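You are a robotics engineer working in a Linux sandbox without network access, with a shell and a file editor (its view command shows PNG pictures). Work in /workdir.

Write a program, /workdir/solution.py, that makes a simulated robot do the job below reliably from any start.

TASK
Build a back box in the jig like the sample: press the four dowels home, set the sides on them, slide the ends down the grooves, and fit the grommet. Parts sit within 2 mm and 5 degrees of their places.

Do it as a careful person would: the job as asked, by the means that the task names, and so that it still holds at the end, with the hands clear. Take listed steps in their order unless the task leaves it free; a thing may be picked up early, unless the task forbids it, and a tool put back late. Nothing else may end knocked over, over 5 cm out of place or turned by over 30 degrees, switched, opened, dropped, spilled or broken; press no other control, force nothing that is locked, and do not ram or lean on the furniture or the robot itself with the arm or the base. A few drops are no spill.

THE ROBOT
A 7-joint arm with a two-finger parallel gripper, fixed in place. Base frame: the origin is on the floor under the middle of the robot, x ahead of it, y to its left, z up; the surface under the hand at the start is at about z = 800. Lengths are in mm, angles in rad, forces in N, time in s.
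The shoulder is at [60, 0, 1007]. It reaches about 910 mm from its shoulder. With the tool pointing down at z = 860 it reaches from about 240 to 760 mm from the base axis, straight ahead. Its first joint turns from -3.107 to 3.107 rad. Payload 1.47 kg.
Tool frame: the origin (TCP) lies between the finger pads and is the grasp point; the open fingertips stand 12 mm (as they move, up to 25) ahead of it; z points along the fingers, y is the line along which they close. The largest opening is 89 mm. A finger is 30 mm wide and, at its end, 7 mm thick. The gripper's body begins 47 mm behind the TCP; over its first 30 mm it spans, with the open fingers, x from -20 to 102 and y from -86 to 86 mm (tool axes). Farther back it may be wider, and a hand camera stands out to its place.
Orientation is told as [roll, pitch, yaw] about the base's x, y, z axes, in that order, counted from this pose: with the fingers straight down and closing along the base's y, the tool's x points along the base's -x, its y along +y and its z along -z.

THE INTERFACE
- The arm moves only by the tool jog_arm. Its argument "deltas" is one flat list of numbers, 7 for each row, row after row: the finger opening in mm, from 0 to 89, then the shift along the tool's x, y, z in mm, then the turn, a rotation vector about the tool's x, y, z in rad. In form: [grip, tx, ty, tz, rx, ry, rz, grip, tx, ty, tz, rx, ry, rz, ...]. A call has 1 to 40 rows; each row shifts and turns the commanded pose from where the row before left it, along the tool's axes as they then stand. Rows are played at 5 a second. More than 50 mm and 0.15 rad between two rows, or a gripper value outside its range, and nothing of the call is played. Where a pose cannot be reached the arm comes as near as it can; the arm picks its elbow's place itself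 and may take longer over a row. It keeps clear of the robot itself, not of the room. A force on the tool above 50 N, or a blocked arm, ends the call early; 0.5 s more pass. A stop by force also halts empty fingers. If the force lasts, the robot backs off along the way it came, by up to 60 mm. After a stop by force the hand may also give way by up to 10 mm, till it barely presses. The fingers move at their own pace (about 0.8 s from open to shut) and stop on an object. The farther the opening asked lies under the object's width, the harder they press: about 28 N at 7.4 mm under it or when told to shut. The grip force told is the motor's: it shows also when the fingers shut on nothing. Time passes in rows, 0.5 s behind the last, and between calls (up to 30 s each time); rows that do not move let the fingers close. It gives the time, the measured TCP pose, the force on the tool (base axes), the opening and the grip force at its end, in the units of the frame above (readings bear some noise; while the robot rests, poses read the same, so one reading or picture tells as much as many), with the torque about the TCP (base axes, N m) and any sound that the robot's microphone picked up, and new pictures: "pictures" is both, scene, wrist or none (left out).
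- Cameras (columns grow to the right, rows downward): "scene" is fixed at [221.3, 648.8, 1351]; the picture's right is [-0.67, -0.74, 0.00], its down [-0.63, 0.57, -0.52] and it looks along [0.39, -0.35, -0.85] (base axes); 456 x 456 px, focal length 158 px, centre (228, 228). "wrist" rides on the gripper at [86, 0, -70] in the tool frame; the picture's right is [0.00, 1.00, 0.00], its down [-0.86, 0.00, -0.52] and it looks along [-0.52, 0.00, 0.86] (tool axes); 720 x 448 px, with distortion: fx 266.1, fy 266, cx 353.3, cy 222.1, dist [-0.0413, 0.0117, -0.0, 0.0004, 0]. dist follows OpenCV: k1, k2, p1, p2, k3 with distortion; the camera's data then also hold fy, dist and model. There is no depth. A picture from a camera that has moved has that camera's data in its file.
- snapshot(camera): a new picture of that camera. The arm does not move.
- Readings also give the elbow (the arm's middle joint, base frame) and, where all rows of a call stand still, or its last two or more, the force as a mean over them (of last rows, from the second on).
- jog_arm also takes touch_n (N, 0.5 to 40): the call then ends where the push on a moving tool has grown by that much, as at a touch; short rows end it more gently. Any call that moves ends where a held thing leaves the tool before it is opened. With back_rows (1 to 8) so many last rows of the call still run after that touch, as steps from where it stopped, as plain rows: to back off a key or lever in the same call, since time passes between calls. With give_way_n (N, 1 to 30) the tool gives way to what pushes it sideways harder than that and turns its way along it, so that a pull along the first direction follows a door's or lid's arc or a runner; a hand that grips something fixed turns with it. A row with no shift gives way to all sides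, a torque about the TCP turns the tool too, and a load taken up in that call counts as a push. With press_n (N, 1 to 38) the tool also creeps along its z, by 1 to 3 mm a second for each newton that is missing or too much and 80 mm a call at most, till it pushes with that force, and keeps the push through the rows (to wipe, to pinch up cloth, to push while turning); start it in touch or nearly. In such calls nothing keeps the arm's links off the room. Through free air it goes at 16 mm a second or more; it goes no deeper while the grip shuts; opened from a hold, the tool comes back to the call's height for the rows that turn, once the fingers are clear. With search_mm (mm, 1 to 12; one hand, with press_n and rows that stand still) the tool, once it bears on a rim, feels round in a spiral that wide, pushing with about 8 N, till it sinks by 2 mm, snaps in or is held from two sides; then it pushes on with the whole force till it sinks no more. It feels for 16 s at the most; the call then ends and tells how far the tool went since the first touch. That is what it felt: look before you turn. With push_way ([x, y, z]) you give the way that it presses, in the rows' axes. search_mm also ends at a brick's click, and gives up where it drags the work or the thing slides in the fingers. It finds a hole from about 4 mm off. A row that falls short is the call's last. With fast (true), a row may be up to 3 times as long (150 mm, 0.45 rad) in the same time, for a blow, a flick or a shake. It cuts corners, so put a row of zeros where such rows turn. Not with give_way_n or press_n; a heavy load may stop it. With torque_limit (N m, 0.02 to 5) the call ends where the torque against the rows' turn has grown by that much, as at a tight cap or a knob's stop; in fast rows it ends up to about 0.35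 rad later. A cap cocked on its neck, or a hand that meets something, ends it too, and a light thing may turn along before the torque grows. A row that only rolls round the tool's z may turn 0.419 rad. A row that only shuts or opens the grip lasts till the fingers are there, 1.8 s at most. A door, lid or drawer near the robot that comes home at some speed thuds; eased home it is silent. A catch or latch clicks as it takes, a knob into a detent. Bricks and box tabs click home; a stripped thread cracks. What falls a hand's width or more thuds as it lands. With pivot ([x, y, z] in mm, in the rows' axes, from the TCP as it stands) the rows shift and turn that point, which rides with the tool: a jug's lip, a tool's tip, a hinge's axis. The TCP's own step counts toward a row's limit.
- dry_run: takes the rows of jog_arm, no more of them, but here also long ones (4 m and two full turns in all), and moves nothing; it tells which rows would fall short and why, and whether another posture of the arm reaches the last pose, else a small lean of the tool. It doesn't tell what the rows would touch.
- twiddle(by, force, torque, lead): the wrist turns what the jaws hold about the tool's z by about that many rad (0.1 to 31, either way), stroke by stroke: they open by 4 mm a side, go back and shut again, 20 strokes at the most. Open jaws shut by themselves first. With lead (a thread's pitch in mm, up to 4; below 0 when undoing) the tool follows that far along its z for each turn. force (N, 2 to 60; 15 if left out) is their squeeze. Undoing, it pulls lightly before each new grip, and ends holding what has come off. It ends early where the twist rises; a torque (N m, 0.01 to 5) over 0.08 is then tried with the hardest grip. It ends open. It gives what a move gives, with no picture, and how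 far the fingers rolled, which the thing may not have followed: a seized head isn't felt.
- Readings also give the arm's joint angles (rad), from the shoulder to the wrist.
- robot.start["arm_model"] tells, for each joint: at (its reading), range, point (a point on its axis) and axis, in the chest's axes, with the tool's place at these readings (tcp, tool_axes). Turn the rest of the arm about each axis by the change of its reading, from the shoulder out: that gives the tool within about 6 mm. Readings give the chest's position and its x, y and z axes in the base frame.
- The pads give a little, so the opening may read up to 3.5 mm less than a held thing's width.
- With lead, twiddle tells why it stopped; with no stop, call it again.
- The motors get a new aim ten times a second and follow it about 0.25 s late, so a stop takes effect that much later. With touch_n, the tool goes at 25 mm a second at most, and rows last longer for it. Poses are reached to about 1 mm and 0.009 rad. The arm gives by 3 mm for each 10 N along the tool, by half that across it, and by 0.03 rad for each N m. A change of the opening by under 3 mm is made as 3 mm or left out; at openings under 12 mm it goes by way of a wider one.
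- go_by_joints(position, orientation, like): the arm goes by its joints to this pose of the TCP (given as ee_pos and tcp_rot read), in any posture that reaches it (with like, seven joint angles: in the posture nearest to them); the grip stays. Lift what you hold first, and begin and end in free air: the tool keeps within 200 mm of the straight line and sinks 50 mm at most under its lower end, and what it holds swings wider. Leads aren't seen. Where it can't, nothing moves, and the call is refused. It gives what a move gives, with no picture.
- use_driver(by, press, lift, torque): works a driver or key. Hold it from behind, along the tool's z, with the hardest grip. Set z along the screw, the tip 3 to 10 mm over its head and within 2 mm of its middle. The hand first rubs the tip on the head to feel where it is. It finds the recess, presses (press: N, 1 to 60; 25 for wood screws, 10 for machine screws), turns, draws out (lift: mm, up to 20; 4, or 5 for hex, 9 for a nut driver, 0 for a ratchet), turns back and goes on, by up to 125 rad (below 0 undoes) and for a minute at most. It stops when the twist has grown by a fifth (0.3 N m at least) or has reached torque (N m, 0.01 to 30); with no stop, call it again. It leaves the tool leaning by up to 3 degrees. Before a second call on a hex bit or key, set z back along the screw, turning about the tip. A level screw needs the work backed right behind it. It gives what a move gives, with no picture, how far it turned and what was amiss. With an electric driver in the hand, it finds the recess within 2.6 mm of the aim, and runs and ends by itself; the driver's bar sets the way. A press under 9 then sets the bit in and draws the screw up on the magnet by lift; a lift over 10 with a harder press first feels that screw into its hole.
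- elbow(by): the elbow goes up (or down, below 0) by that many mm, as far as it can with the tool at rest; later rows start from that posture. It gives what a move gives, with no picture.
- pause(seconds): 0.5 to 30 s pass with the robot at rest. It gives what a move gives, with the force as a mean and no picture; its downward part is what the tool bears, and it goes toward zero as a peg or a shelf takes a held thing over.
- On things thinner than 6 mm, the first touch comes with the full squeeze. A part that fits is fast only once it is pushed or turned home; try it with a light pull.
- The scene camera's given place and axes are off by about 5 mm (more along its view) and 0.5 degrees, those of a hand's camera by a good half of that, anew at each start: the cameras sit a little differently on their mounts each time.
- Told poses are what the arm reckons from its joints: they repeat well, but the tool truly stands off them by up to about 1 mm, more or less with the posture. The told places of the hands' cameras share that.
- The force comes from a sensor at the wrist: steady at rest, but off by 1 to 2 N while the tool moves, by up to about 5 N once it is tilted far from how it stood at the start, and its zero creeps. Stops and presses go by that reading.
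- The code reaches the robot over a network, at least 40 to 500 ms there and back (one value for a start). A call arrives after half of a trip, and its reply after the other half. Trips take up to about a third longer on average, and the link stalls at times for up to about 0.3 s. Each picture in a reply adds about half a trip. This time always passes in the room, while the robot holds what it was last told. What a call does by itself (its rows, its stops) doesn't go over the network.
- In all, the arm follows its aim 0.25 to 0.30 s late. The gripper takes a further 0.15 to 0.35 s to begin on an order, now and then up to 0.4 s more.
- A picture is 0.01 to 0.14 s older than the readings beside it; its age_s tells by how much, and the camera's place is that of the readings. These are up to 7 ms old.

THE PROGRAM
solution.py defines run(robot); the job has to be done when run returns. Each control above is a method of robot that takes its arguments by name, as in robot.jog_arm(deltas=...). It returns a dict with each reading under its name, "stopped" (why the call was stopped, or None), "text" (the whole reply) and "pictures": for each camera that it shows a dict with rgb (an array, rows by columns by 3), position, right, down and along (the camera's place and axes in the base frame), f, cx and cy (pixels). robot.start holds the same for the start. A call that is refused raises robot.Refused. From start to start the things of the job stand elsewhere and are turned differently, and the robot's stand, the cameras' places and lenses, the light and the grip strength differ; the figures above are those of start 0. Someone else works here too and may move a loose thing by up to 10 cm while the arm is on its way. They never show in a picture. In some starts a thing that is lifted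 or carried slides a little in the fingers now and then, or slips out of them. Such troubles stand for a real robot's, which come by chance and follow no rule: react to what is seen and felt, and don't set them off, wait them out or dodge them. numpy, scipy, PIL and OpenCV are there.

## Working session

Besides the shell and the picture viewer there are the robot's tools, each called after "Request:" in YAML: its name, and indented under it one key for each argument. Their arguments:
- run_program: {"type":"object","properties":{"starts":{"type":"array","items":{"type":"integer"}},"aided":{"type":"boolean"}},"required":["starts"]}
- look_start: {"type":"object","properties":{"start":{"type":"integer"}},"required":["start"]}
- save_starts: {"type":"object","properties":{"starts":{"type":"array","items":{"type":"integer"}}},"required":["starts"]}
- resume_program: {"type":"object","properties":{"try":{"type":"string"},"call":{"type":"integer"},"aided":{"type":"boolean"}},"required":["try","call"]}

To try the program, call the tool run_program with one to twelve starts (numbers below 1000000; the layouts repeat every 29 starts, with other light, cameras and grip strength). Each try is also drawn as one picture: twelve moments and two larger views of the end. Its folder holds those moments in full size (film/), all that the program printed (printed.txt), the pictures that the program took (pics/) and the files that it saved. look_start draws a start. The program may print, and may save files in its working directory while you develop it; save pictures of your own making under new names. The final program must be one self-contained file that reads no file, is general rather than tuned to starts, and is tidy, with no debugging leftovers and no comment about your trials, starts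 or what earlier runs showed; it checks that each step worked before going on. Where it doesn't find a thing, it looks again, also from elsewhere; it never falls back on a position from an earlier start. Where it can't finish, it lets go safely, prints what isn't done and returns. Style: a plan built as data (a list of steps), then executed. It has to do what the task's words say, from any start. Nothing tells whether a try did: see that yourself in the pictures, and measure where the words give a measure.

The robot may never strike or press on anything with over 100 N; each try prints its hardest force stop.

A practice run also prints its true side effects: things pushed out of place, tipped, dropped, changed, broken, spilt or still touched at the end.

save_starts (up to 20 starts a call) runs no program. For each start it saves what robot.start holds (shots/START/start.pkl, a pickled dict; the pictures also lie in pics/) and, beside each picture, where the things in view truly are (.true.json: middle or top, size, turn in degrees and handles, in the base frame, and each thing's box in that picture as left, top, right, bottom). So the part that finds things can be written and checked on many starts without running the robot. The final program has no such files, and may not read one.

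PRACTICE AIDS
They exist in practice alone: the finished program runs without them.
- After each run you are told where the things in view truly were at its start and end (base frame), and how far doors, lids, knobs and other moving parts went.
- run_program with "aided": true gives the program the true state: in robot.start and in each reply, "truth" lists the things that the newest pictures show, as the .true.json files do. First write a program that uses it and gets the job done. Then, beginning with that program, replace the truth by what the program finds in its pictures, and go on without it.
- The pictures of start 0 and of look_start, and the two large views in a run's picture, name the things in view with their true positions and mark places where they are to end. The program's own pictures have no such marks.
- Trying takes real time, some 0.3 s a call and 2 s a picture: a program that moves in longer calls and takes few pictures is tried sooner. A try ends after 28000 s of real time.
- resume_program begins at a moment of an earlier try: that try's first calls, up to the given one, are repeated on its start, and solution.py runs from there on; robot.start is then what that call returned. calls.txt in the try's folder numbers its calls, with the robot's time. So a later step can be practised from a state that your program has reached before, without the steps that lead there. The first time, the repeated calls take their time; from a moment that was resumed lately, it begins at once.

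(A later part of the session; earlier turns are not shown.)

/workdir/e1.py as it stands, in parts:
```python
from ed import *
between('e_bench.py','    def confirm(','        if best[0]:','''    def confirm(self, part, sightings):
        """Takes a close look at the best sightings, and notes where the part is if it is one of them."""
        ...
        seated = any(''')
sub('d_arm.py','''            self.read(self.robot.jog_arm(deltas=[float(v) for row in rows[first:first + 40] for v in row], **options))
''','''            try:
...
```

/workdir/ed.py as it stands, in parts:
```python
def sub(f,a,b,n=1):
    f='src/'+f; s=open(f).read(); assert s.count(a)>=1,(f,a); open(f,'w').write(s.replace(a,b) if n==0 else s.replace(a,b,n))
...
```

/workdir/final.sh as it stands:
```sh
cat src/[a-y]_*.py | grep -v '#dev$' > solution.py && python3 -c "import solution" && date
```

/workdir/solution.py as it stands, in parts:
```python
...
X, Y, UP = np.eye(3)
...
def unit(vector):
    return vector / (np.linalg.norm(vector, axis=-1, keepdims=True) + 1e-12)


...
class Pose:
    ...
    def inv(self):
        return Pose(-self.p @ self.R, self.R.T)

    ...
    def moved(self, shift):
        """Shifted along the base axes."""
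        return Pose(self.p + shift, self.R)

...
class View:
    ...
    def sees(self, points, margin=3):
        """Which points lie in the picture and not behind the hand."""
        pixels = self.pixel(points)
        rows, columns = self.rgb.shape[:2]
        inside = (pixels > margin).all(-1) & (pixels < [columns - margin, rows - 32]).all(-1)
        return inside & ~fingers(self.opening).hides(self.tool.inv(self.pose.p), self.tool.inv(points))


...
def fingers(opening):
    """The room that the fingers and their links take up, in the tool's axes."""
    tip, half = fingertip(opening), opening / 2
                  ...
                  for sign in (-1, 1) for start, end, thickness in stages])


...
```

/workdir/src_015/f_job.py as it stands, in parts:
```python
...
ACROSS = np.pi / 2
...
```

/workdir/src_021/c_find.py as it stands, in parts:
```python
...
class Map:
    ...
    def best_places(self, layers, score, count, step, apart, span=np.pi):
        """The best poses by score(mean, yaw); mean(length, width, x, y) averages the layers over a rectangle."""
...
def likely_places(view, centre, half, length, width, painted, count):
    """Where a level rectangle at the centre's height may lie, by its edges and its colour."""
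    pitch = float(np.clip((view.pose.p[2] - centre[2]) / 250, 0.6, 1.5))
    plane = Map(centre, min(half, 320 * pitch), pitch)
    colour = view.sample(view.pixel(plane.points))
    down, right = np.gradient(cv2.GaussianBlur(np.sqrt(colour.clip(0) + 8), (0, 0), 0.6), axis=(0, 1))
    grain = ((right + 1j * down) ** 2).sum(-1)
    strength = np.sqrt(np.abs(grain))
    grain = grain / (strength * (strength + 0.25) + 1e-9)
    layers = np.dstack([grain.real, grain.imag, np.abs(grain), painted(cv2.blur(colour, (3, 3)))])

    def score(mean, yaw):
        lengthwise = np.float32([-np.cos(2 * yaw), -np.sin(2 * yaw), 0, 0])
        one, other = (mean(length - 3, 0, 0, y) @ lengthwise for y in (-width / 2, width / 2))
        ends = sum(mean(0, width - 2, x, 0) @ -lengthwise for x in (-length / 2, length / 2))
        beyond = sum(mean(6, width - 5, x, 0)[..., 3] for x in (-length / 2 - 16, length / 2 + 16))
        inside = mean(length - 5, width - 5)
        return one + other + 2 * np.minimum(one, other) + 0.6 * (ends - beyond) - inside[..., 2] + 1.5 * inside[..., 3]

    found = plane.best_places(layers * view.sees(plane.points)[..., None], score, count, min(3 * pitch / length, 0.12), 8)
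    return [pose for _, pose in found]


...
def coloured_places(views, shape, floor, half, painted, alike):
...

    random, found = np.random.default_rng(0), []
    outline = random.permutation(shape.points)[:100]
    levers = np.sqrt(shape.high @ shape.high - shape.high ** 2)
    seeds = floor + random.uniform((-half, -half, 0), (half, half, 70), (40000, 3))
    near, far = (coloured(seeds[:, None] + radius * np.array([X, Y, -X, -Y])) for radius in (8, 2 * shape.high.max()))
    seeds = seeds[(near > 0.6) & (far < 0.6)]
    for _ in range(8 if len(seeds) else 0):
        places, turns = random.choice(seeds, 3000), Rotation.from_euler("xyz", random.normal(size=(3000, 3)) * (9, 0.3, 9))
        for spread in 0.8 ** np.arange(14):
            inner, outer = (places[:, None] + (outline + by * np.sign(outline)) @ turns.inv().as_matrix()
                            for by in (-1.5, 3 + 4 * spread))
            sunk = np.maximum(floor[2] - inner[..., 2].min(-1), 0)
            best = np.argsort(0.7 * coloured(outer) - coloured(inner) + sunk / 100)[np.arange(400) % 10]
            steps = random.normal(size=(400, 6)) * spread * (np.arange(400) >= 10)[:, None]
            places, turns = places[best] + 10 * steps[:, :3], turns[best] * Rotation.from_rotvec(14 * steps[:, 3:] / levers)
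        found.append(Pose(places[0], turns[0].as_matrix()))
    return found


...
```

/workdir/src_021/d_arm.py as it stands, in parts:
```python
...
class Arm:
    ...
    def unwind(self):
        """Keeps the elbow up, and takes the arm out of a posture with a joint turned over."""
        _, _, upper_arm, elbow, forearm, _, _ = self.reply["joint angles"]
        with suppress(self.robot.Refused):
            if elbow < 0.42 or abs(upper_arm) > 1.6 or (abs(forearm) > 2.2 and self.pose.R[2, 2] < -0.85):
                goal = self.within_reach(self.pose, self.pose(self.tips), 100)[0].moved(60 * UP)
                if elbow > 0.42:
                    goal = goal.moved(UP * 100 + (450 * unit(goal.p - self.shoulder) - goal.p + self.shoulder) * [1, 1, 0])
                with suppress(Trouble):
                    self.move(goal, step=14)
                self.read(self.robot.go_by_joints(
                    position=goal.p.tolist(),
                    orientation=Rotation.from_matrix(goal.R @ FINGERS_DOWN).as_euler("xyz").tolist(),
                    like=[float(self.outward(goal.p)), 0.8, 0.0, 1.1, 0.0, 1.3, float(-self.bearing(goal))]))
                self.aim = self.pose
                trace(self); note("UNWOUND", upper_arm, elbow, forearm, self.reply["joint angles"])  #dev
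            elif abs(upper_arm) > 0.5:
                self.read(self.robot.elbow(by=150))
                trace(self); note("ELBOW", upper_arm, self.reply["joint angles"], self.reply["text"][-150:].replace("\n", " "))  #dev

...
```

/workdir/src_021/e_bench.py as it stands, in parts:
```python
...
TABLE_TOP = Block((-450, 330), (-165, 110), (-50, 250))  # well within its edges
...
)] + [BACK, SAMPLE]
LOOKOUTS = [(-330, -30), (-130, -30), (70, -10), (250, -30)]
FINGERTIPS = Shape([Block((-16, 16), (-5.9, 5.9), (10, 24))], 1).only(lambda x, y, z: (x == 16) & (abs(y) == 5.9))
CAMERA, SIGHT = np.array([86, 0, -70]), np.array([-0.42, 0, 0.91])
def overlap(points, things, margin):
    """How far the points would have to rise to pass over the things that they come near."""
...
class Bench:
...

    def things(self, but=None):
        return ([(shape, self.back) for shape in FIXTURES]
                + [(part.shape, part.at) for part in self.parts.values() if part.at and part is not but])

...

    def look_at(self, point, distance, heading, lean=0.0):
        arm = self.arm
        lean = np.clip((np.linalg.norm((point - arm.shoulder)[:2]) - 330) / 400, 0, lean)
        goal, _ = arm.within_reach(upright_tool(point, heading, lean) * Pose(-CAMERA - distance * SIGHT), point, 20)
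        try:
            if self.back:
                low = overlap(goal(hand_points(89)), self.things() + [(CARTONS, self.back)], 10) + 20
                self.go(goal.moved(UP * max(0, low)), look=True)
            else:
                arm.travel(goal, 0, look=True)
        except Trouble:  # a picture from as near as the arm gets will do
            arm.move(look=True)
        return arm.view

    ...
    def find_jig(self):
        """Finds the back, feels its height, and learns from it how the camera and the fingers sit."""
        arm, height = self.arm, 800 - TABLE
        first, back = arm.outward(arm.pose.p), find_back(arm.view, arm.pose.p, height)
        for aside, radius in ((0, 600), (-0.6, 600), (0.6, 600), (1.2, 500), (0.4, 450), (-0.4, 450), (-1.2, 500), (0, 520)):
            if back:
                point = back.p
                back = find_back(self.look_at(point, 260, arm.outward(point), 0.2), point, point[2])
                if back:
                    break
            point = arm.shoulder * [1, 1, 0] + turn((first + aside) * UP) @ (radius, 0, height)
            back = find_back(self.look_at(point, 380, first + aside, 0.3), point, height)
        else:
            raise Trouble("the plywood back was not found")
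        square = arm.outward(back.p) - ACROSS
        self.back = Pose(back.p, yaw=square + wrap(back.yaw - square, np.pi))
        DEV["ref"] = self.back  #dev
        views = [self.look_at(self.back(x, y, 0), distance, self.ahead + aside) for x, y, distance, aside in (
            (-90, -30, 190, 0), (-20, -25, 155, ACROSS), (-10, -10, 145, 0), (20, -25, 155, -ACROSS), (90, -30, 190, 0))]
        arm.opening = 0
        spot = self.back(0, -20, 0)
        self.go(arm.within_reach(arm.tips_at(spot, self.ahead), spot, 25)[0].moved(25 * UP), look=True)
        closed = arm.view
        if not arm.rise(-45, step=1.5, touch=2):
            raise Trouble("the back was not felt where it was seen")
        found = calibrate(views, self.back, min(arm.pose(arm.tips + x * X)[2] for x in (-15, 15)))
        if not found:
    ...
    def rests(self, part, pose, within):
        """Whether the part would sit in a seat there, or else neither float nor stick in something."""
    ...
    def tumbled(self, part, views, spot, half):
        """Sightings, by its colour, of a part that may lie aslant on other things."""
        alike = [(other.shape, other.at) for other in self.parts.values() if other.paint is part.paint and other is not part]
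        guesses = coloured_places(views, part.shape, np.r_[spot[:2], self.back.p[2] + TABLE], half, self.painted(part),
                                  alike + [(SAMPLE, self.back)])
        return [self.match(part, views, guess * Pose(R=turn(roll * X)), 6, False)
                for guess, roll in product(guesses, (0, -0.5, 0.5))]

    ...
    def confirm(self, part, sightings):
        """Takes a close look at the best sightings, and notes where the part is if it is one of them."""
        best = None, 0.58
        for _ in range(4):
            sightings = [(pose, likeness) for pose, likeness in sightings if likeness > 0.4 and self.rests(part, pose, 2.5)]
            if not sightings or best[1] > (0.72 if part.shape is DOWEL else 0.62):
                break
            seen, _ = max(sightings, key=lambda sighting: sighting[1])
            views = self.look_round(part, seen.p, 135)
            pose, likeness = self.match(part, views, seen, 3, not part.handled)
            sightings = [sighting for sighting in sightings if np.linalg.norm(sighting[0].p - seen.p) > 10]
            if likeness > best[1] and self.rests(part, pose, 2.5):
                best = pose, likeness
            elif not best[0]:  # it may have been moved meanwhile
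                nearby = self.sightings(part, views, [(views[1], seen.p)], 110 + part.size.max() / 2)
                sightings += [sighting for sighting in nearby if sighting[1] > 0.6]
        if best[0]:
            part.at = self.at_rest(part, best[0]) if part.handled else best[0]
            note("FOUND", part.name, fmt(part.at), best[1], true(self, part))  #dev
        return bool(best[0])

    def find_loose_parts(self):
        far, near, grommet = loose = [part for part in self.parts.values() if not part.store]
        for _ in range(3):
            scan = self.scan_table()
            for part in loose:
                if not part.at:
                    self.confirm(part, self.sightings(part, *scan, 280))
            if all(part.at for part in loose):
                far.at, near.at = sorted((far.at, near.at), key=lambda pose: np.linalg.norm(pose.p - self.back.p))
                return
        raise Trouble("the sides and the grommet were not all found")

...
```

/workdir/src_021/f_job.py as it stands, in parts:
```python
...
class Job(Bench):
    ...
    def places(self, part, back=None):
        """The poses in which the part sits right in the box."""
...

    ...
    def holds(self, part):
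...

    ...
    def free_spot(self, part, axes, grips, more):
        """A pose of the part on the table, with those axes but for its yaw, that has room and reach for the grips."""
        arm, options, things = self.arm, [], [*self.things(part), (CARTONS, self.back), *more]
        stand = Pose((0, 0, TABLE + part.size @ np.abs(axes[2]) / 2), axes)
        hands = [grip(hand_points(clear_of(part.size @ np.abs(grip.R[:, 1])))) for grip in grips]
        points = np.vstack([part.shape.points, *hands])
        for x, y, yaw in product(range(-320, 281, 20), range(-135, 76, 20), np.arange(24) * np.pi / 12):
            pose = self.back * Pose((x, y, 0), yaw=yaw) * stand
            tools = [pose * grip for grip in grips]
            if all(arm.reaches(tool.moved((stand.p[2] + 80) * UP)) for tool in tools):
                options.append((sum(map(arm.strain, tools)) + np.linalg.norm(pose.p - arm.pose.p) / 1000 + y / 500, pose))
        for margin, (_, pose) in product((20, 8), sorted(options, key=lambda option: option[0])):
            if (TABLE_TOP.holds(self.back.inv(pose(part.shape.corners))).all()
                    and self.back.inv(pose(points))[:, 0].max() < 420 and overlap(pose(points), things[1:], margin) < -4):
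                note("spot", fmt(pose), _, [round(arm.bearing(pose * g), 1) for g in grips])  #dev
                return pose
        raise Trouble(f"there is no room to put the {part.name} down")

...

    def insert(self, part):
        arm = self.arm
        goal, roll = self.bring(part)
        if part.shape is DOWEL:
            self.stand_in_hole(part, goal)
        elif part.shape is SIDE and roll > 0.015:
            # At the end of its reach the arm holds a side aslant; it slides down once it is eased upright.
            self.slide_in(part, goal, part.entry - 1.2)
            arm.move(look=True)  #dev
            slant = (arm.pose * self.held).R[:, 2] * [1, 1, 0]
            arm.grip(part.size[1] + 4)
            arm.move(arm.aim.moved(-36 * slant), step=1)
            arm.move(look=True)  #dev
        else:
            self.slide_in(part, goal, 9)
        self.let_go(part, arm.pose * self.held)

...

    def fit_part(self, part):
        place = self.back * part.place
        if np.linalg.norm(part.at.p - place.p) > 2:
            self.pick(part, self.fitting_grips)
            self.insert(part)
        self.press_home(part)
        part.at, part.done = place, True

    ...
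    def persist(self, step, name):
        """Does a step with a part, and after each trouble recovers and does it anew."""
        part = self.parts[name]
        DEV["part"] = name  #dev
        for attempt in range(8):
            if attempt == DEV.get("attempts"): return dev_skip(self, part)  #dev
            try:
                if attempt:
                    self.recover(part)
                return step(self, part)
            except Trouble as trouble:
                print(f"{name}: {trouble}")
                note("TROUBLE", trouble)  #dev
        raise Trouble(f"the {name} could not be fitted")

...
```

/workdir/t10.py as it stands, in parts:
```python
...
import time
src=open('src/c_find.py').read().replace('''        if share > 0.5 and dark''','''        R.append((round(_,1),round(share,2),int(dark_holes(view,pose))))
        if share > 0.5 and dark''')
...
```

```bash
cd /workdir && cat > e3.py <<'EOF'
from ed import *
sub('c_find.py', '''    found = plane.best_places(layers * view.sees(plane.points)[..., None], score, count, min(3 * pitch / length, 0.12), 8)
    return [pose for _, pose in found]''', '''    layers = layers * view.sees(plane.points)[..., None]
    return [pose for _, pose in plane.best_places(layers, score, count, min(3 * pitch / length, 0.12), 8)]''')
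sub('c_find.py', '''        places, turns = random.choice(seeds, 3000), Rotation.from_euler("xyz", random.normal(size=(3000, 3)) * (9, 0.3, 9))
''', '''        places = random.choice(seeds, 3000)
        turns = Rotation.from_euler("xyz", random.normal(size=(3000, 3)) * (9, 0.3, 9))
''')
sub('c_find.py', '''            places, turns = places[best] + 10 * steps[:, :3], turns[best] * Rotation.from_rotvec(14 * steps[:, 3:] / levers)
''', '''            places = places[best] + 10 * steps[:, :3]
            turns = turns[best] * Rotation.from_rotvec(14 * steps[:, 3:] / levers)
''')
sub('d_arm.py', '''                    goal = goal.moved(UP * 100 + (450 * unit(goal.p - self.shoulder) - goal.p + self.shoulder) * [1, 1, 0])
''', '''                    outward = goal.p - self.shoulder
                    goal = goal.moved(100 * UP + (450 * unit(outward) - outward) * [1, 1, 0])
''')
sub('e_bench.py', '''LOOKOUTS = [(-330, -30), (-130, -30), (70, -10), (250, -30)]
''', '''
# Where the camera looks: round the robot for the jig (turn, radius), at the back to measure it (x, y, distance, turn),
# and over the table for loose parts (x, y).
SWEEP = [(0, 600), (-0.6, 600), (0.6, 600), (1.2, 500), (0.4, 450), (-0.4, 450), (-1.2, 500), (0, 520)]
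SURVEY = [(-90, -30, 190, 0), (-20, -25, 155, ACROSS), (-10, -10, 145, 0), (20, -25, 155, -ACROSS), (90, -30, 190, 0)]
LOOKOUTS = [(-330, -30), (-130, -30), (70, -10), (250, -30)]

# In the tool's axes: the shut fingertips, the camera's place, and a line of sight that passes the fingers.
''')
sub('e_bench.py', '''in ((0, 600), (-0.6, 600), (0.6, 600), (1.2, 500), (0.4, 450), (-0.4, 450), (-1.2, 500), (0, 520)):''', 'in SWEEP:')
sub('e_bench.py', '''for x, y, distance, aside in (
            (-90, -30, 190, 0), (-20, -25, 155, ACROSS), (-10, -10, 145, 0), (20, -25, 155, -ACROSS), (90, -30, 190, 0))]''', 'for x, y, distance, aside in SURVEY]')
sub('e_bench.py', '''        alike = [(other.shape, other.at) for other in self.parts.values() if other.paint is part.paint and other is not part]
''', '''        alike = [(other.shape, other.at) for other in self.parts.values()
                 if other.paint is part.paint and other is not part]
''')
sub('e_bench.py', '''            sightings = [(pose, likeness) for pose, likeness in sightings if likeness > 0.4 and self.rests(part, pose, 2.5)]
''', '''            sightings = [(pose, likeness) for pose, likeness in sightings
                         if likeness > 0.4 and self.rests(part, pose, 2.5)]
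''')
sub('e_bench.py', '''    def find_loose_parts(self):
        far, near, grommet = loose = [part for part in self.parts.values() if not part.store]
''', '''    def find_loose_parts(self):
        """Finds the sides and the grommet. The side that stands nearer to the jig goes on first."""
        loose = [part for part in self.parts.values() if not part.store]
        far, near = self.parts["far side"], self.parts["near side"]
''')
sub('f_job.py', '''                options.append((sum(map(arm.strain, tools)) + np.linalg.norm(pose.p - arm.pose.p) / 1000 + y / 500, pose))
''', '''                cost = sum(map(arm.strain, tools)) + np.linalg.norm(pose.p - arm.pose.p) / 1000 + y / 500
                options.append((cost, pose))
''')
sub('f_job.py', '''            if (TABLE_TOP.holds(self.back.inv(pose(part.shape.corners))).all()
                    and self.back.inv(pose(points))[:, 0].max() < 420 and overlap(pose(points), things[1:], margin) < -4):
''', '''            if (TABLE_TOP.holds(self.back.inv(pose(part.shape.corners))).all()
                    and self.back.inv(pose(points))[:, 0].max() < 420
                    and overlap(pose(points), things[1:], margin) < -4):
''')
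sub('e_bench.py', '''    def things(self, but=None):
''', '''    def things(self, but=None):
        """Shapes and poses of all that is known to be on the bench; the table comes first."""
''')
sub('e_bench.py', '''    def look_at(self, point, distance, heading, lean=0.0):
''', '''    def look_at(self, point, distance, heading, lean=0.0):
        """A picture of a point from about that far away."""
''')
sub('f_job.py', '''    def insert(self, part):
''', '''    def insert(self, part):
        """Sets the held part in its seat and lets go of it."""
''')
sub('f_job.py', '''    def fit_part(self, part):
''', '''    def fit_part(self, part):
        """Takes the part to its seat, unless it is there already, and presses it home."""
''')
sub('y_run.py', '''    except Trouble as trouble:
''', '''    except Exception as trouble:  # whatever it was, the hand has to let go and get clear
''')
EOF
python3 e3.py && sh final.sh && awk 'length>120 {print NR": "length": "$0}' solution.py; grep -n -B3 -A1 '^# -----' solution.py | head -60; tail -40 solution.py
```

```text
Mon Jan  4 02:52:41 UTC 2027
15-QUARTER_TURNS = Rotation.create_group("O").as_matrix().round()
16-
17-
18:# ---------------------------------------------------------------- geometry
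19-
--
87-    """The four frames, square to a pose, whose z points most nearly up."""
88-    return [pose * Pose(R=R) for R in QUARTER_TURNS[QUARTER_TURNS[:, :, 2] @ nearest_axis(pose, UP) > 0.5]]
89-
90:# ---------------------------------------------------------------- pictures
91-
--
407-                  + [Block((-13.5, 13.5), ys, (-13.5, 13.5)) for ys in ((-7.3, -4.3), (4.3, 7.3))], 2)
408-GROMMET.drill([(0, y, 2.2) for y in (-7.3, 7.3)], 4.1, Y)
409-
410:# ---------------------------------------------------------------- finding things
411-
--
594-    return sum(found.support(np.zeros((1, 6)))[0] - 0.3 * len(found.points) for found in profiles)
595-
596-
597:# ---------------------------------------------------------------- the arm
598-
--
798-            self.bear(goal, max(self.load[2] - stride, 0), point)
799-
800-
801:# ---------------------------------------------------------------- the bench
802-# Places are given from the middle of the back's top face: x along it, y away from the dowel holder, z up.
--
1093-            raise Trouble(f"the {part.name} was not found")
1094-
1095-
1096:# ---------------------------------------------------------------- the job
1097-
--
1507-                self.go(arm.tips_at(self.back(0, -130, 150), self.ahead))
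1508-
1509-
1510:# ---------------------------------------------------------------- the plan
1511-
        arm = self.arm
        with suppress(Trouble):
            if self.in_work and self.holds(self.in_work):
                arm.rise(25, step=5)
                self.set_down(self.in_work)
        with suppress(Trouble):
            arm.grip(clear_of(arm.width))
            if self.back:
                self.go(arm.tips_at(self.back(0, -130, 150), self.ahead))


# ---------------------------------------------------------------- the plan

PLAN = [
    (Job.find_jig,),
    (Job.find_loose_parts,),
    (Job.persist, Job.fit_part, "dowel 1"),
    (Job.persist, Job.fit_part, "dowel 2"),
    (Job.persist, Job.fit_part, "dowel 3"),
    (Job.persist, Job.fit_part, "dowel 4"),
    (Job.persist, Job.bring_forward, "grommet"),
    (Job.persist, Job.fit_part, "far side"),
    (Job.persist, Job.fit_part, "near side"),
    (Job.persist, Job.fit_part, "plain end"),
    (Job.persist, Job.fit_part, "notched end"),
    (Job.persist, Job.fit_part, "grommet"),
    (Job.inspect,),
]


def run(robot):
    job = Job(robot)
    try:
        for step, *details in PLAN:
            step(job, *details)
    except Exception as trouble:  # whatever it was, the hand has to let go and get clear
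        print("Stopped:", trouble)
    job.stand_clear()
    missing = [part.name for part in job.parts.values() if not part.done]
    print("Not fitted: " + ", ".join(missing) if missing else "The box is built.")
```

```bash
cd /workdir && sed -i '1i\\' src/b_view.py src/c_find.py && sh final.sh && grep -n -B3 '^# -----' solution.py | sed -n 6,16p; grep -n '#' solution.py | grep -v '# ----' | cut -c1-170
```

```text
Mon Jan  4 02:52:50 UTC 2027
88-    return [pose * Pose(R=R) for R in QUARTER_TURNS[QUARTER_TURNS[:, :, 2] @ nearest_axis(pose, UP) > 0.5]]
89-
90-
91:# ---------------------------------------------------------------- pictures
--
409-GROMMET.drill([(0, y, 2.2) for y in (-7.3, 7.3)], 4.1, Y)
410-
411-
412:# ---------------------------------------------------------------- finding things
--
596-    return sum(found.support(np.zeros((1, 6)))[0] - 0.3 * len(found.points) for found in profiles)
309:            if isinstance(shape, Rod) and other is BACK:  # its strong outline would outweigh a dowel's faint one
396:# The parts, each about its middle, as they stand in the box (z up).
612:    JOINT_STIFFNESS = np.array([3100, 1170, 820, 1250, 320, 285, 1e4])  # N m per rad
613:    GIVE_ALONG, GIVE_ROUND = 0.36, 0.015  # mm per N, rad per N m
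614:    REACH = 642  # shoulder to wrist, with the elbow still a little bent
804:# Places are given from the middle of the back's top face: x along it, y away from the dowel holder, z up.
811:    place: Pose  # where it belongs in the box
812:    store: Pose  # its slot in the holder or rack; None for a loose part
813:    pinch: float  # the height of the fingertips on it, from its middle
814:    entry: float  # how far above its place it first meets its seat
815:    at: Pose = None  # where it was last seen (base frame)
816:    handled: bool = False  # if so, it may have fallen and lie any way up
817:    misses: tuple = ()  # points where the fingers shut on nothing
845:TABLE_TOP = Block((-450, 330), (-165, 110), (-50, 250))  # well within its edges
847:    ((-700, 360), (-190, 700), (-50, TABLE)),  # the table
848:    ((-114, 114), (-62, 62), (TABLE, -10)),  # the jig's plate
849:    *((xs, (-59, 59), (TABLE, -3.5)) for xs in ((-100, -70), (70, 100))),  # its stops
851:    ((-60, 60), (-139, -111), (TABLE, -4)),  # the dowel holder
852:    ((160, 250), (-71, 41), (TABLE, -2)),  # the rack
855:# Where the camera looks: round the robot for the jig (turn, radius), at the back to measure it (x, y, distance, turn),
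856:# and over the table for loose parts (x, y).
861:# In the tool's axes: the shut fingertips, the camera's place, and a line of sight that passes the fingers.
885:        self.held = None  # the pose of the part in the fingers, in the tool's axes
917:        except Trouble:  # a picture from as near as the arm gets will do
1063:            elif not best[0]:  # it may have been moved meanwhile
1199:        thin = part.across(UP) < 10  # the fingertips have to go right down beside it
1352:            goal = goal.moved((arm.pose.p[2] - goal.p[2] - part.entry) * UP)  # it has slid down in the fingers
1396:            # At the end of its reach the arm holds a side aslant; it slides down once it is eased upright.
1417:        way = UP - min(np.linalg.norm(lean), 0.09) * unit(lean)  # leaning fingertips bear on the dowel's rim
1536:    except Exception as trouble:  # whatever it was, the hand has to let go and get clear
```

Request:
run_program:
  starts: [116,117,118,119,120,121,122,123,124,125,126,127]

```text
start 116: the program ran to its end; ended at 916 s after 341 calls; force stops 0; side effects: none; picture: runs/022_start116/film.png
truly, at the start (base frame, mm): grooved side middle [260.0, 555.0, 821.0], turned -114.0 degrees; grooved side middle [180.0, 648.0, 821.0], turned -160.0 degrees; plain end middle [531.0, 351.0, 825.0], turned -42.0 degrees; notched end middle [567.0, 319.0, 825.0], turned -42.0 degrees; cable grommet middle [555.0, 432.0, 813.0], turned 159.0 degrees; wooden dowel middle [290.0, 422.0, 817.0], turned -42.0 degrees; wooden dowel middle [312.0, 401.0, 817.0], turned -42.0 degrees; wooden dowel middle [335.0, 381.0, 817.0], turned -42.0 degrees; wooden dowel middle [357.0, 361.0, 817.0], turned -42.0 degrees; plywood back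 middle [408.0, 484.0, 811.0], turned -42.0 degrees
truly, at the end (base frame, mm): grooved side middle [436.0, 516.0, 837.0], turned 138.0 degrees; grooved side middle [377.0, 451.0, 837.0], turned -42.0 degrees; plain end middle [342.0, 542.0, 837.0], turned -42.0 degrees; notched end middle [472.0, 424.0, 837.0], turned 138.0 degrees; cable grommet middle [471.0, 424.0, 844.0], turned 138.0 degrees; plywood back middle [407.0, 484.0, 811.0], turned -42.0 degrees; four-switch carton middle [445.0, 670.0, 815.0], turned 102.0 degrees; two-socket carton middle [433.0, 727.0, 815.0], turned 101.0 degrees; three-socket carton middle [537.0, 682.0, 829.0], turned -80.0 degrees; sample box middle [689.0, 458.0, 826.0], turned -42.0 degrees; two-socket carton middle [304.0, 794.0, 815.0], turned -78.0 degrees; two-socket carton middle [422.0, 785.0, 815.0], turned -78.0 degrees
truly, parts that move: shipping carton lid turns from 0 (shut) to 170 (open) degrees: -0 at the start, -0 to -0 on the way, -0 at the end
notched end: stopped in row 10: the held thing left the tool; the commanded pose is now the measured one
The box is built.

start 117: the program ran to its end; ended at 729 s after 303 calls; force stops 0; side effects: none; picture: runs/022_start117/film.png
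truly, at the start (base frame, mm): grooved side middle [244.0, 558.0, 821.0], turned 37.0 degrees; grooved side middle [119.0, 595.0, 821.0], turned 32.0 degrees; plain end middle [513.0, 358.0, 825.0], turned -38.0 degrees; notched end middle [550.0, 328.0, 825.0], turned -38.0 degrees; cable grommet middle [420.0, 339.0, 813.0], turned -171.0 degrees; wooden dowel middle [267.0, 412.0, 817.0], turned -38.0 degrees; wooden dowel middle [291.0, 393.0, 817.0], turned -38.0 degrees; wooden dowel middle [314.0, 375.0, 817.0], turned -38.0 degrees; wooden dowel middle [338.0, 356.0, 817.0], turned -38.0 degrees; plywood back middle [380.0, 482.0, 811.0], turned -38.0 degrees; two-socket carton middle [255.0, 784.0, 815.0], turned -74.0 degrees; four-switch carton middle [405.0, 670.0, 815.0], turned 106.0 degrees
truly, at the end (base frame, mm): grooved side middle [408.0, 517.0, 837.0], turned 142.0 degrees; grooved side middle [353.0, 447.0, 837.0], turned -38.0 degrees; plain end middle [311.0, 536.0, 837.0], turned -38.0 degrees; notched end middle [449.0, 427.0, 837.0], turned -38.0 degrees; cable grommet middle [449.0, 427.0, 844.0], turned 142.0 degrees; plywood back middle [380.0, 482.0, 811.0], turned -38.0 degrees; four-switch carton middle [405.0, 670.0, 815.0], turned 106.0 degrees; two-socket carton middle [388.0, 727.0, 815.0], turned 105.0 degrees; three-socket carton middle [495.0, 689.0, 829.0], turned -76.0 degrees; sample box middle [662.0, 476.0, 826.0], turned -38.0 degrees; two-socket carton middle [255.0, 784.0, 815.0], turned -74.0 degrees; two-socket carton middle [373.0, 784.0, 815.0], turned -74.0 degrees
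truly, parts that move: shipping carton lid turns from 0 (shut) to 170 (open) degrees: -0 at the start, -0 to -0 on the way, -0 at the end
far side: stopped in row 4: the held thing left the tool; the commanded pose is now the measured one
The box is built.

start 118: the program ran to its end; ended at 723 s after 301 calls; force stops 2, the hardest at 58 N; side effects: none; picture: runs/022_start118/film.png
truly, at the start (base frame, mm): grooved side middle [199.0, 650.0, 821.0], turned 34.0 degrees; grooved side middle [105.0, 775.0, 821.0], turned -46.0 degrees; plain end middle [476.0, 440.0, 825.0], turned -39.0 degrees; notched end middle [513.0, 409.0, 825.0], turned -39.0 degrees; cable grommet middle [540.0, 320.0, 813.0], turned 67.0 degrees; wooden dowel middle [232.0, 497.0, 817.0], turned -39.0 degrees; wooden dowel middle [255.0, 478.0, 817.0], turned -39.0 degrees; wooden dowel middle [278.0, 459.0, 817.0], turned -39.0 degrees; wooden dowel middle [301.0, 440.0, 817.0], turned -39.0 degrees
truly, at the end (base frame, mm): grooved side middle [373.0, 600.0, 837.0], turned 141.0 degrees; grooved side middle [317.0, 531.0, 837.0], turned -39.0 degrees; plain end middle [277.0, 621.0, 837.0], turned -39.0 degrees; notched end middle [414.0, 510.0, 837.0], turned -39.0 degrees; cable grommet middle [414.0, 510.0, 844.0], turned 141.0 degrees; plywood back middle [345.0, 566.0, 811.0], turned -39.0 degrees; four-switch carton middle [373.0, 753.0, 815.0], turned 105.0 degrees; two-socket carton middle [358.0, 810.0, 815.0], turned 104.0 degrees; three-socket carton middle [464.0, 771.0, 829.0], turned -77.0 degrees; sample box middle [627.0, 555.0, 826.0], turned -39.0 degrees; two-socket carton middle [225.0, 869.0, 815.0], turned -75.0 degrees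; two-socket carton middle [343.0, 868.0, 815.0], turned -75.0 degrees
truly, parts that move: shipping carton lid turns from 0 (shut) to 170 (open) degrees: -0 at the start, -0 to -0 on the way, -0 at the end
dowel 4: stopped in row 5: the held thing left the tool; the commanded pose is now the measured one
The box is built.

start 119: the program ran to its end; ended at 634 s after 289 calls; force stops 0; side effects: none; picture: runs/022_start119/film.png
truly, at the start (base frame, mm): grooved side middle [365.0, 461.0, 821.0], turned -47.0 degrees; grooved side middle [410.0, 677.0, 821.0], turned 161.0 degrees; plain end middle [668.0, 343.0, 825.0], turned -49.0 degrees; notched end middle [699.0, 306.0, 825.0], turned -49.0 degrees; cable grommet middle [698.0, 212.0, 813.0], turned 116.0 degrees; wooden dowel middle [437.0, 443.0, 817.0], turned -49.0 degrees; wooden dowel middle [457.0, 420.0, 817.0], turned -49.0 degrees; wooden dowel middle [476.0, 397.0, 817.0], turned -49.0 degrees; wooden dowel middle [496.0, 374.0, 817.0], turned -49.0 degrees; plywood back middle [562.0, 490.0, 811.0], turned -49.0 degrees
truly, at the end (base frame, mm): grooved side middle [595.0, 519.0, 837.0], turned 131.0 degrees; grooved side middle [528.0, 461.0, 837.0], turned -49.0 degrees; plain end middle [504.0, 556.0, 837.0], turned -49.0 degrees; notched end middle [619.0, 423.0, 837.0], turned -49.0 degrees; cable grommet middle [620.0, 424.0, 844.0], turned 131.0 degrees; plywood back middle [562.0, 490.0, 811.0], turned -49.0 degrees; four-switch carton middle [622.0, 670.0, 815.0], turned 95.0 degrees; two-socket carton middle [617.0, 728.0, 815.0], turned 94.0 degrees; three-socket carton middle [714.0, 671.0, 829.0], turned -87.0 degrees; sample box middle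 [837.0, 430.0, 826.0], turned -49.0 degrees; two-socket carton middle [497.0, 810.0, 815.0], turned -85.0 degrees; two-socket carton middle [613.0, 787.0, 815.0], turned -85.0 degrees
truly, parts that move: shipping carton lid turns from 0 (shut) to 170 (open) degrees: -0 at the start, -0 to -0 on the way, -0 at the end
The box is built.

start 120: the program ran to its end; ended at 1465 s after 500 calls; force stops 0; side effects: none; picture: runs/022_start120/film.png
truly, at the start (base frame, mm): grooved side middle [172.0, 619.0, 821.0], turned 106.0 degrees; grooved side middle [241.0, 708.0, 821.0], turned 124.0 degrees; plain end middle [596.0, 368.0, 825.0], turned -41.0 degrees; notched end middle [633.0, 336.0, 825.0], turned -41.0 degrees; cable grommet middle [477.0, 345.0, 813.0], turned 27.0 degrees; wooden dowel middle [354.0, 434.0, 817.0], turned -41.0 degrees; wooden dowel middle [377.0, 414.0, 817.0], turned -41.0 degrees; wooden dowel middle [399.0, 395.0, 817.0], turned -41.0 degrees; wooden dowel middle [422.0, 375.0, 817.0], turned -41.0 degrees; plywood back middle [470.0, 499.0, 811.0], turned -41.0 degrees
truly, at the end (base frame, mm): grooved side middle [441.0, 465.0, 837.0], turned -41.0 degrees; grooved side middle [499.0, 531.0, 837.0], turned 139.0 degrees; plain end middle [403.0, 556.0, 837.0], turned -42.0 degrees; notched end middle [536.0, 440.0, 837.0], turned -41.0 degrees; cable grommet middle [536.0, 439.0, 844.0], turned -41.0 degrees; plywood back middle [470.0, 498.0, 811.0], turned -41.0 degrees; four-switch carton middle [504.0, 685.0, 815.0], turned 103.0 degrees; two-socket carton middle [491.0, 743.0, 815.0], turned 102.0 degrees; three-socket carton middle [595.0, 700.0, 829.0], turned -79.0 degrees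; sample box middle [751.0, 478.0, 826.0], turned -41.0 degrees; two-socket carton middle [361.0, 806.0, 815.0], turned -77.0 degrees; two-socket carton middle [478.0, 800.0, 815.0], turned -77.0 degrees
truly, parts that move: shipping carton lid turns from 0 (shut) to 170 (open) degrees: -0 at the start, -0 to -0 on the way, -0 at the end
dowel 2: the dowel 2 is not on its seat
dowel 2: the dowel 2 is not in the fingers
far side: stopped in row 5: the held thing left the tool; the commanded pose is now the measured one
grommet: stopped in row 8: the held thing left the tool; the commanded pose is now the measured one
The box is built.

start 121: the program ran to its end; ended at 670 s after 302 calls; force stops 1, the hardest at 61 N; side effects: none; picture: runs/022_start121/film.png
truly, at the start (base frame, mm): grooved side middle [320.0, 407.0, 821.0], turned -50.0 degrees; grooved side middle [305.0, 632.0, 821.0], turned 56.0 degrees; plain end middle [557.0, 396.0, 825.0], turned -46.0 degrees; notched end middle [590.0, 362.0, 825.0], turned -46.0 degrees; cable grommet middle [469.0, 388.0, 813.0], turned 102.0 degrees; wooden dowel middle [321.0, 484.0, 817.0], turned -46.0 degrees; wooden dowel middle [342.0, 463.0, 817.0], turned -46.0 degrees; wooden dowel middle [363.0, 441.0, 817.0], turned -46.0 degrees; wooden dowel middle [383.0, 419.0, 817.0], turned -46.0 degrees; plywood back middle [443.0, 538.0, 811.0], turned -46.0 degrees; sample box middle [721.0, 492.0, 826.0], turned -46.0 degrees; four-switch carton middle [494.0, 720.0, 815.0], turned 98.0 degrees
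truly, at the end (base frame, mm): grooved side middle [411.0, 507.0, 837.0], turned -46.0 degrees; grooved side middle [475.0, 568.0, 837.0], turned 134.0 degrees; plain end middle [382.0, 601.0, 837.0], turned -46.0 degrees; notched end middle [504.0, 474.0, 837.0], turned -46.0 degrees; cable grommet middle [504.0, 474.0, 844.0], turned 134.0 degrees; plywood back middle [443.0, 538.0, 811.0], turned -46.0 degrees; four-switch carton middle [494.0, 720.0, 815.0], turned 98.0 degrees; two-socket carton middle [486.0, 779.0, 815.0], turned 97.0 degrees; three-socket carton middle [586.0, 727.0, 829.0], turned -84.0 degrees; sample box middle [721.0, 492.0, 826.0], turned -46.0 degrees; two-socket carton middle [362.0, 854.0, 815.0], turned -82.0 degrees; two-socket carton middle [479.0, 838.0, 815.0], turned -82.0 degrees
truly, parts that move: shipping carton lid turns from 0 (shut) to 170 (open) degrees: -0 at the start, -0 to -0 on the way, -0 at the end
The box is built.

start 122: the program ran to its end; ended at 678 s after 289 calls; force stops 0; side effects: none; picture: runs/022_start122/film.png
truly, at the start (base frame, mm): grooved side middle [342.0, 620.0, 821.0], turned 43.0 degrees; grooved side middle [324.0, 657.0, 821.0], turned -139.0 degrees; plain end middle [595.0, 423.0, 825.0], turned -48.0 degrees; notched end middle [627.0, 388.0, 825.0], turned -48.0 degrees; cable grommet middle [585.0, 592.0, 813.0], turned 179.0 degrees; wooden dowel middle [362.0, 517.0, 817.0], turned -48.0 degrees; wooden dowel middle [382.0, 494.0, 817.0], turned -48.0 degrees; wooden dowel middle [402.0, 472.0, 817.0], turned -48.0 degrees; wooden dowel middle [422.0, 450.0, 817.0], turned -48.0 degrees
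truly, at the end (base frame, mm): grooved side middle [517.0, 597.0, 837.0], turned 132.0 degrees; grooved side middle [452.0, 538.0, 837.0], turned -48.0 degrees; plain end middle [426.0, 633.0, 837.0], turned -48.0 degrees; notched end middle [544.0, 502.0, 837.0], turned -48.0 degrees; cable grommet middle [544.0, 502.0, 844.0], turned 133.0 degrees; plywood back middle [485.0, 567.0, 811.0], turned -48.0 degrees; four-switch carton middle [540.0, 749.0, 815.0], turned 96.0 degrees; two-socket carton middle [533.0, 807.0, 815.0], turned 96.0 degrees; three-socket carton middle [632.0, 753.0, 829.0], turned -86.0 degrees; sample box middle [762.0, 515.0, 826.0], turned -48.0 degrees; two-socket carton middle [411.0, 885.0, 815.0], turned -84.0 degrees; two-socket carton middle [527.0, 866.0, 815.0], turned -84.0 degrees
truly, parts that move: shipping carton lid turns from 0 (shut) to 170 (open) degrees: -0 at the start, -0 to -0 on the way, -0 at the end
The box is built.

start 123: the program ran to its end; ended at 984 s after 442 calls; force stops 0; side effects: none; picture: runs/022_start123/film.png
truly, at the start (base frame, mm): grooved side middle [336.0, 632.0, 821.0], turned 13.0 degrees; grooved side middle [196.0, 732.0, 821.0], turned 92.0 degrees; plain end middle [553.0, 356.0, 825.0], turned -52.0 degrees; notched end middle [583.0, 318.0, 825.0], turned -52.0 degrees; cable grommet middle [525.0, 211.0, 813.0], turned -65.0 degrees; wooden dowel middle [327.0, 466.0, 817.0], turned -52.0 degrees; wooden dowel middle [345.0, 442.0, 817.0], turned -52.0 degrees; wooden dowel middle [364.0, 418.0, 817.0], turned -52.0 degrees; wooden dowel middle [382.0, 395.0, 817.0], turned -52.0 degrees; plywood back middle [453.0, 508.0, 811.0], turned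 -52.0 degrees
truly, at the end (base frame, mm): grooved side middle [487.0, 535.0, 837.0], turned 128.0 degrees; grooved side middle [418.0, 480.0, 837.0], turned -52.0 degrees; plain end middle [398.0, 576.0, 837.0], turned -52.0 degrees; notched end middle [507.0, 438.0, 837.0], turned -52.0 degrees; cable grommet middle [506.0, 438.0, 844.0], turned -52.0 degrees; plywood back middle [453.0, 507.0, 811.0], turned -52.0 degrees; four-switch carton middle [520.0, 685.0, 815.0], turned 92.0 degrees; two-socket carton middle [518.0, 744.0, 815.0], turned 92.0 degrees; three-socket carton middle [613.0, 682.0, 829.0], turned -90.0 degrees; sample box middle [726.0, 436.0, 826.0], turned -52.0 degrees; two-socket carton middle [401.0, 830.0, 815.0], turned -88.0 degrees; two-socket carton middle [516.0, 803.0, 815.0], turned -88.0 degrees
truly, parts that move: shipping carton lid turns from 0 (shut) to 170 (open) degrees: -0 at the start, -0 to -0 on the way, -0 at the end
dowel 4: the dowel 4 did not find its hole
The box is built.

start 124: the program ran to its end; ended at 660 s after 283 calls; force stops 1, the hardest at 60 N; side effects: none; picture: runs/022_start124/film.png
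truly, at the start (base frame, mm): grooved side middle [290.0, 632.0, 821.0], turned -118.0 degrees; grooved side middle [362.0, 550.0, 821.0], turned -146.0 degrees; plain end middle [655.0, 321.0, 825.0], turned -45.0 degrees; notched end middle [690.0, 288.0, 825.0], turned -45.0 degrees; cable grommet middle [665.0, 469.0, 813.0], turned 50.0 degrees; wooden dowel middle [417.0, 402.0, 817.0], turned -45.0 degrees; wooden dowel middle [439.0, 381.0, 817.0], turned -45.0 degrees; wooden dowel middle [460.0, 360.0, 817.0], turned -45.0 degrees; wooden dowel middle [481.0, 339.0, 817.0], turned -45.0 degrees
truly, at the end (base frame, mm): grooved side middle [506.0, 428.0, 837.0], turned -45.0 degrees; grooved side middle [568.0, 491.0, 837.0], turned 135.0 degrees; plain end middle [474.0, 521.0, 837.0], turned -45.0 degrees; notched end middle [599.0, 397.0, 837.0], turned -45.0 degrees; cable grommet middle [599.0, 397.0, 844.0], turned 135.0 degrees; plywood back middle [537.0, 459.0, 811.0], turned -45.0 degrees; four-switch carton middle [582.0, 643.0, 815.0], turned 99.0 degrees; two-socket carton middle [573.0, 702.0, 815.0], turned 99.0 degrees; three-socket carton middle [675.0, 652.0, 829.0], turned -83.0 degrees; sample box middle [817.0, 422.0, 826.0], turned -45.0 degrees; two-socket carton middle [447.0, 773.0, 815.0], turned -81.0 degrees; two-socket carton middle [564.0, 760.0, 815.0], turned -80.0 degrees
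truly, parts that move: shipping carton lid turns from 0 (shut) to 170 (open) degrees: -0 at the start, -0 to -0 on the way, -0 at the end
The box is built.

start 125: the program ran to its end; ended at 1128 s after 302 calls; force stops 0; side effects: none; picture: runs/022_start125/film.png
truly, at the start (base frame, mm): grooved side middle [135.0, 581.0, 821.0], turned 51.0 degrees; grooved side middle [-21.0, 731.0, 821.0], turned 80.0 degrees; plain end middle [364.0, 356.0, 825.0], turned -47.0 degrees; notched end middle [396.0, 321.0, 825.0], turned -47.0 degrees; cable grommet middle [384.0, 583.0, 813.0], turned -67.0 degrees; sample box middle [529.0, 450.0, 826.0], turned -47.0 degrees; plywood back middle [251.0, 498.0, 811.0], turned -47.0 degrees
truly, at the end (base frame, mm): grooved side middle [135.0, 581.0, 821.0], turned 51.0 degrees; grooved side middle [-21.0, 731.0, 821.0], turned 80.0 degrees; plain end middle [364.0, 356.0, 825.0], turned -47.0 degrees; notched end middle [396.0, 321.0, 825.0], turned -47.0 degrees; wooden dowel middle [150.0, 424.0, 817.0], turned -47.0 degrees; wooden dowel middle [170.0, 402.0, 817.0], turned -47.0 degrees; wooden dowel middle [190.0, 380.0, 817.0], turned -47.0 degrees; plywood back middle [251.0, 498.0, 811.0], turned -47.0 degrees; four-switch carton middle [304.0, 680.0, 815.0], turned 97.0 degrees; two-socket carton middle [297.0, 739.0, 815.0], turned 97.0 degrees; three-socket carton middle [396.0, 686.0, 829.0], turned -85.0 degrees; sample box middle [529.0, 450.0, 826.0], turned -47.0 degrees; two-socket carton middle [174.0, 816.0, 815.0], turned -83.0 degrees; two-socket carton middle [290.0, 798.0, 815.0], turned -83.0 degrees
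truly, parts that move: shipping carton lid turns from 0 (shut) to 170 (open) degrees: -0 at the start, -0 to -0 on the way, -0 at the end
dowel 1: the dowel 1 is not on its seat
dowel 1: the dowel 1 is not in the fingers
dowel 1: the dowel 1 is not in the fingers
dowel 1: the dowel 1 is not in the fingers
dowel 1: the dowel 1 is not where it was
dowel 1: the dowel 1 is not where it was
dowel 1: the dowel 1 is not where it was
dowel 1: the dowel 1 was not found
Stopped: the dowel 1 could not be fitted
Not fitted: dowel 1, dowel 2, dowel 3, dowel 4, far side, near side, plain end, notched end, grommet

start 126: the program ran to its end; ended at 578 s after 265 calls; force stops 1, the hardest at 50 N; side effects: none; picture: runs/022_start126/film.png
truly, at the start (base frame, mm): grooved side middle [163.0, 604.0, 821.0], turned 69.0 degrees; grooved side middle [100.0, 697.0, 821.0], turned 29.0 degrees; plain end middle [491.0, 386.0, 825.0], turned -38.0 degrees; notched end middle [528.0, 357.0, 825.0], turned -38.0 degrees; cable grommet middle [448.0, 295.0, 813.0], turned 62.0 degrees; wooden dowel middle [245.0, 439.0, 817.0], turned -38.0 degrees; wooden dowel middle [269.0, 421.0, 817.0], turned -38.0 degrees; wooden dowel middle [292.0, 402.0, 817.0], turned -38.0 degrees; wooden dowel middle [316.0, 384.0, 817.0], turned -38.0 degrees; plywood back middle [358.0, 510.0, 811.0], turned -38.0 degrees; four-switch carton middle [382.0, 698.0, 815.0], turned 106.0 degrees; three-socket carton middle [472.0, 717.0, 829.0], turned -76.0 degrees; two-socket carton middle [365.0, 755.0, 815.0], turned 105.0 degrees
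truly, at the end (base frame, mm): grooved side middle [385.0, 544.0, 837.0], turned 142.0 degrees; grooved side middle [330.0, 475.0, 837.0], turned -38.0 degrees; plain end middle [288.0, 564.0, 837.0], turned -38.0 degrees; notched end middle [427.0, 456.0, 837.0], turned -38.0 degrees; cable grommet middle [426.0, 456.0, 844.0], turned 142.0 degrees; plywood back middle [358.0, 510.0, 811.0], turned -38.0 degrees; four-switch carton middle [382.0, 698.0, 815.0], turned 106.0 degrees; two-socket carton middle [365.0, 755.0, 815.0], turned 105.0 degrees; three-socket carton middle [472.0, 717.0, 829.0], turned -76.0 degrees; sample box middle [640.0, 505.0, 826.0], turned -38.0 degrees; two-socket carton middle [232.0, 811.0, 815.0], turned -74.0 degrees; two-socket carton middle [350.0, 812.0, 815.0], turned -74.0 degrees
truly, parts that move: shipping carton lid turns from 0 (shut) to 170 (open) degrees: -0 at the start, -0 to -0 on the way, -0 at the end
The box is built.

start 127: the program ran to its end; ended at 611 s after 282 calls; force stops 0; side effects: none; picture: runs/022_start127/film.png
truly, at the start (base frame, mm): grooved side middle [323.0, 554.0, 821.0], turned 58.0 degrees; grooved side middle [198.0, 651.0, 821.0], turned 83.0 degrees; plain end middle [598.0, 309.0, 825.0], turned -44.0 degrees; notched end middle [633.0, 276.0, 825.0], turned -44.0 degrees; cable grommet middle [679.0, 208.0, 813.0], turned 158.0 degrees; wooden dowel middle [359.0, 386.0, 817.0], turned -44.0 degrees; wooden dowel middle [381.0, 365.0, 817.0], turned -44.0 degrees; wooden dowel middle [402.0, 344.0, 817.0], turned -44.0 degrees; wooden dowel middle [424.0, 324.0, 817.0], turned -44.0 degrees; plywood back middle [478.0, 445.0, 811.0], turned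 -44.0 degrees
truly, at the end (base frame, mm): grooved side middle [508.0, 477.0, 837.0], turned 137.0 degrees; grooved side middle [447.0, 413.0, 837.0], turned -44.0 degrees; plain end middle [413.0, 505.0, 837.0], turned -44.0 degrees; notched end middle [541.0, 385.0, 837.0], turned -44.0 degrees; cable grommet middle [541.0, 384.0, 844.0], turned 136.0 degrees; plywood back middle [478.0, 445.0, 811.0], turned -44.0 degrees; four-switch carton middle [520.0, 630.0, 815.0], turned 100.0 degrees; two-socket carton middle [509.0, 688.0, 815.0], turned 100.0 degrees; three-socket carton middle [612.0, 641.0, 829.0], turned -82.0 degrees; sample box middle [758.0, 413.0, 826.0], turned -44.0 degrees; two-socket carton middle [382.0, 757.0, 815.0], turned -80.0 degrees; two-socket carton middle [499.0, 746.0, 815.0], turned -79.0 degrees
truly, parts that move: shipping carton lid turns from 0 (shut) to 170 (open) degrees: -0 at the start, -0 to -0 on the way, -0 at the end
The box is built.
```

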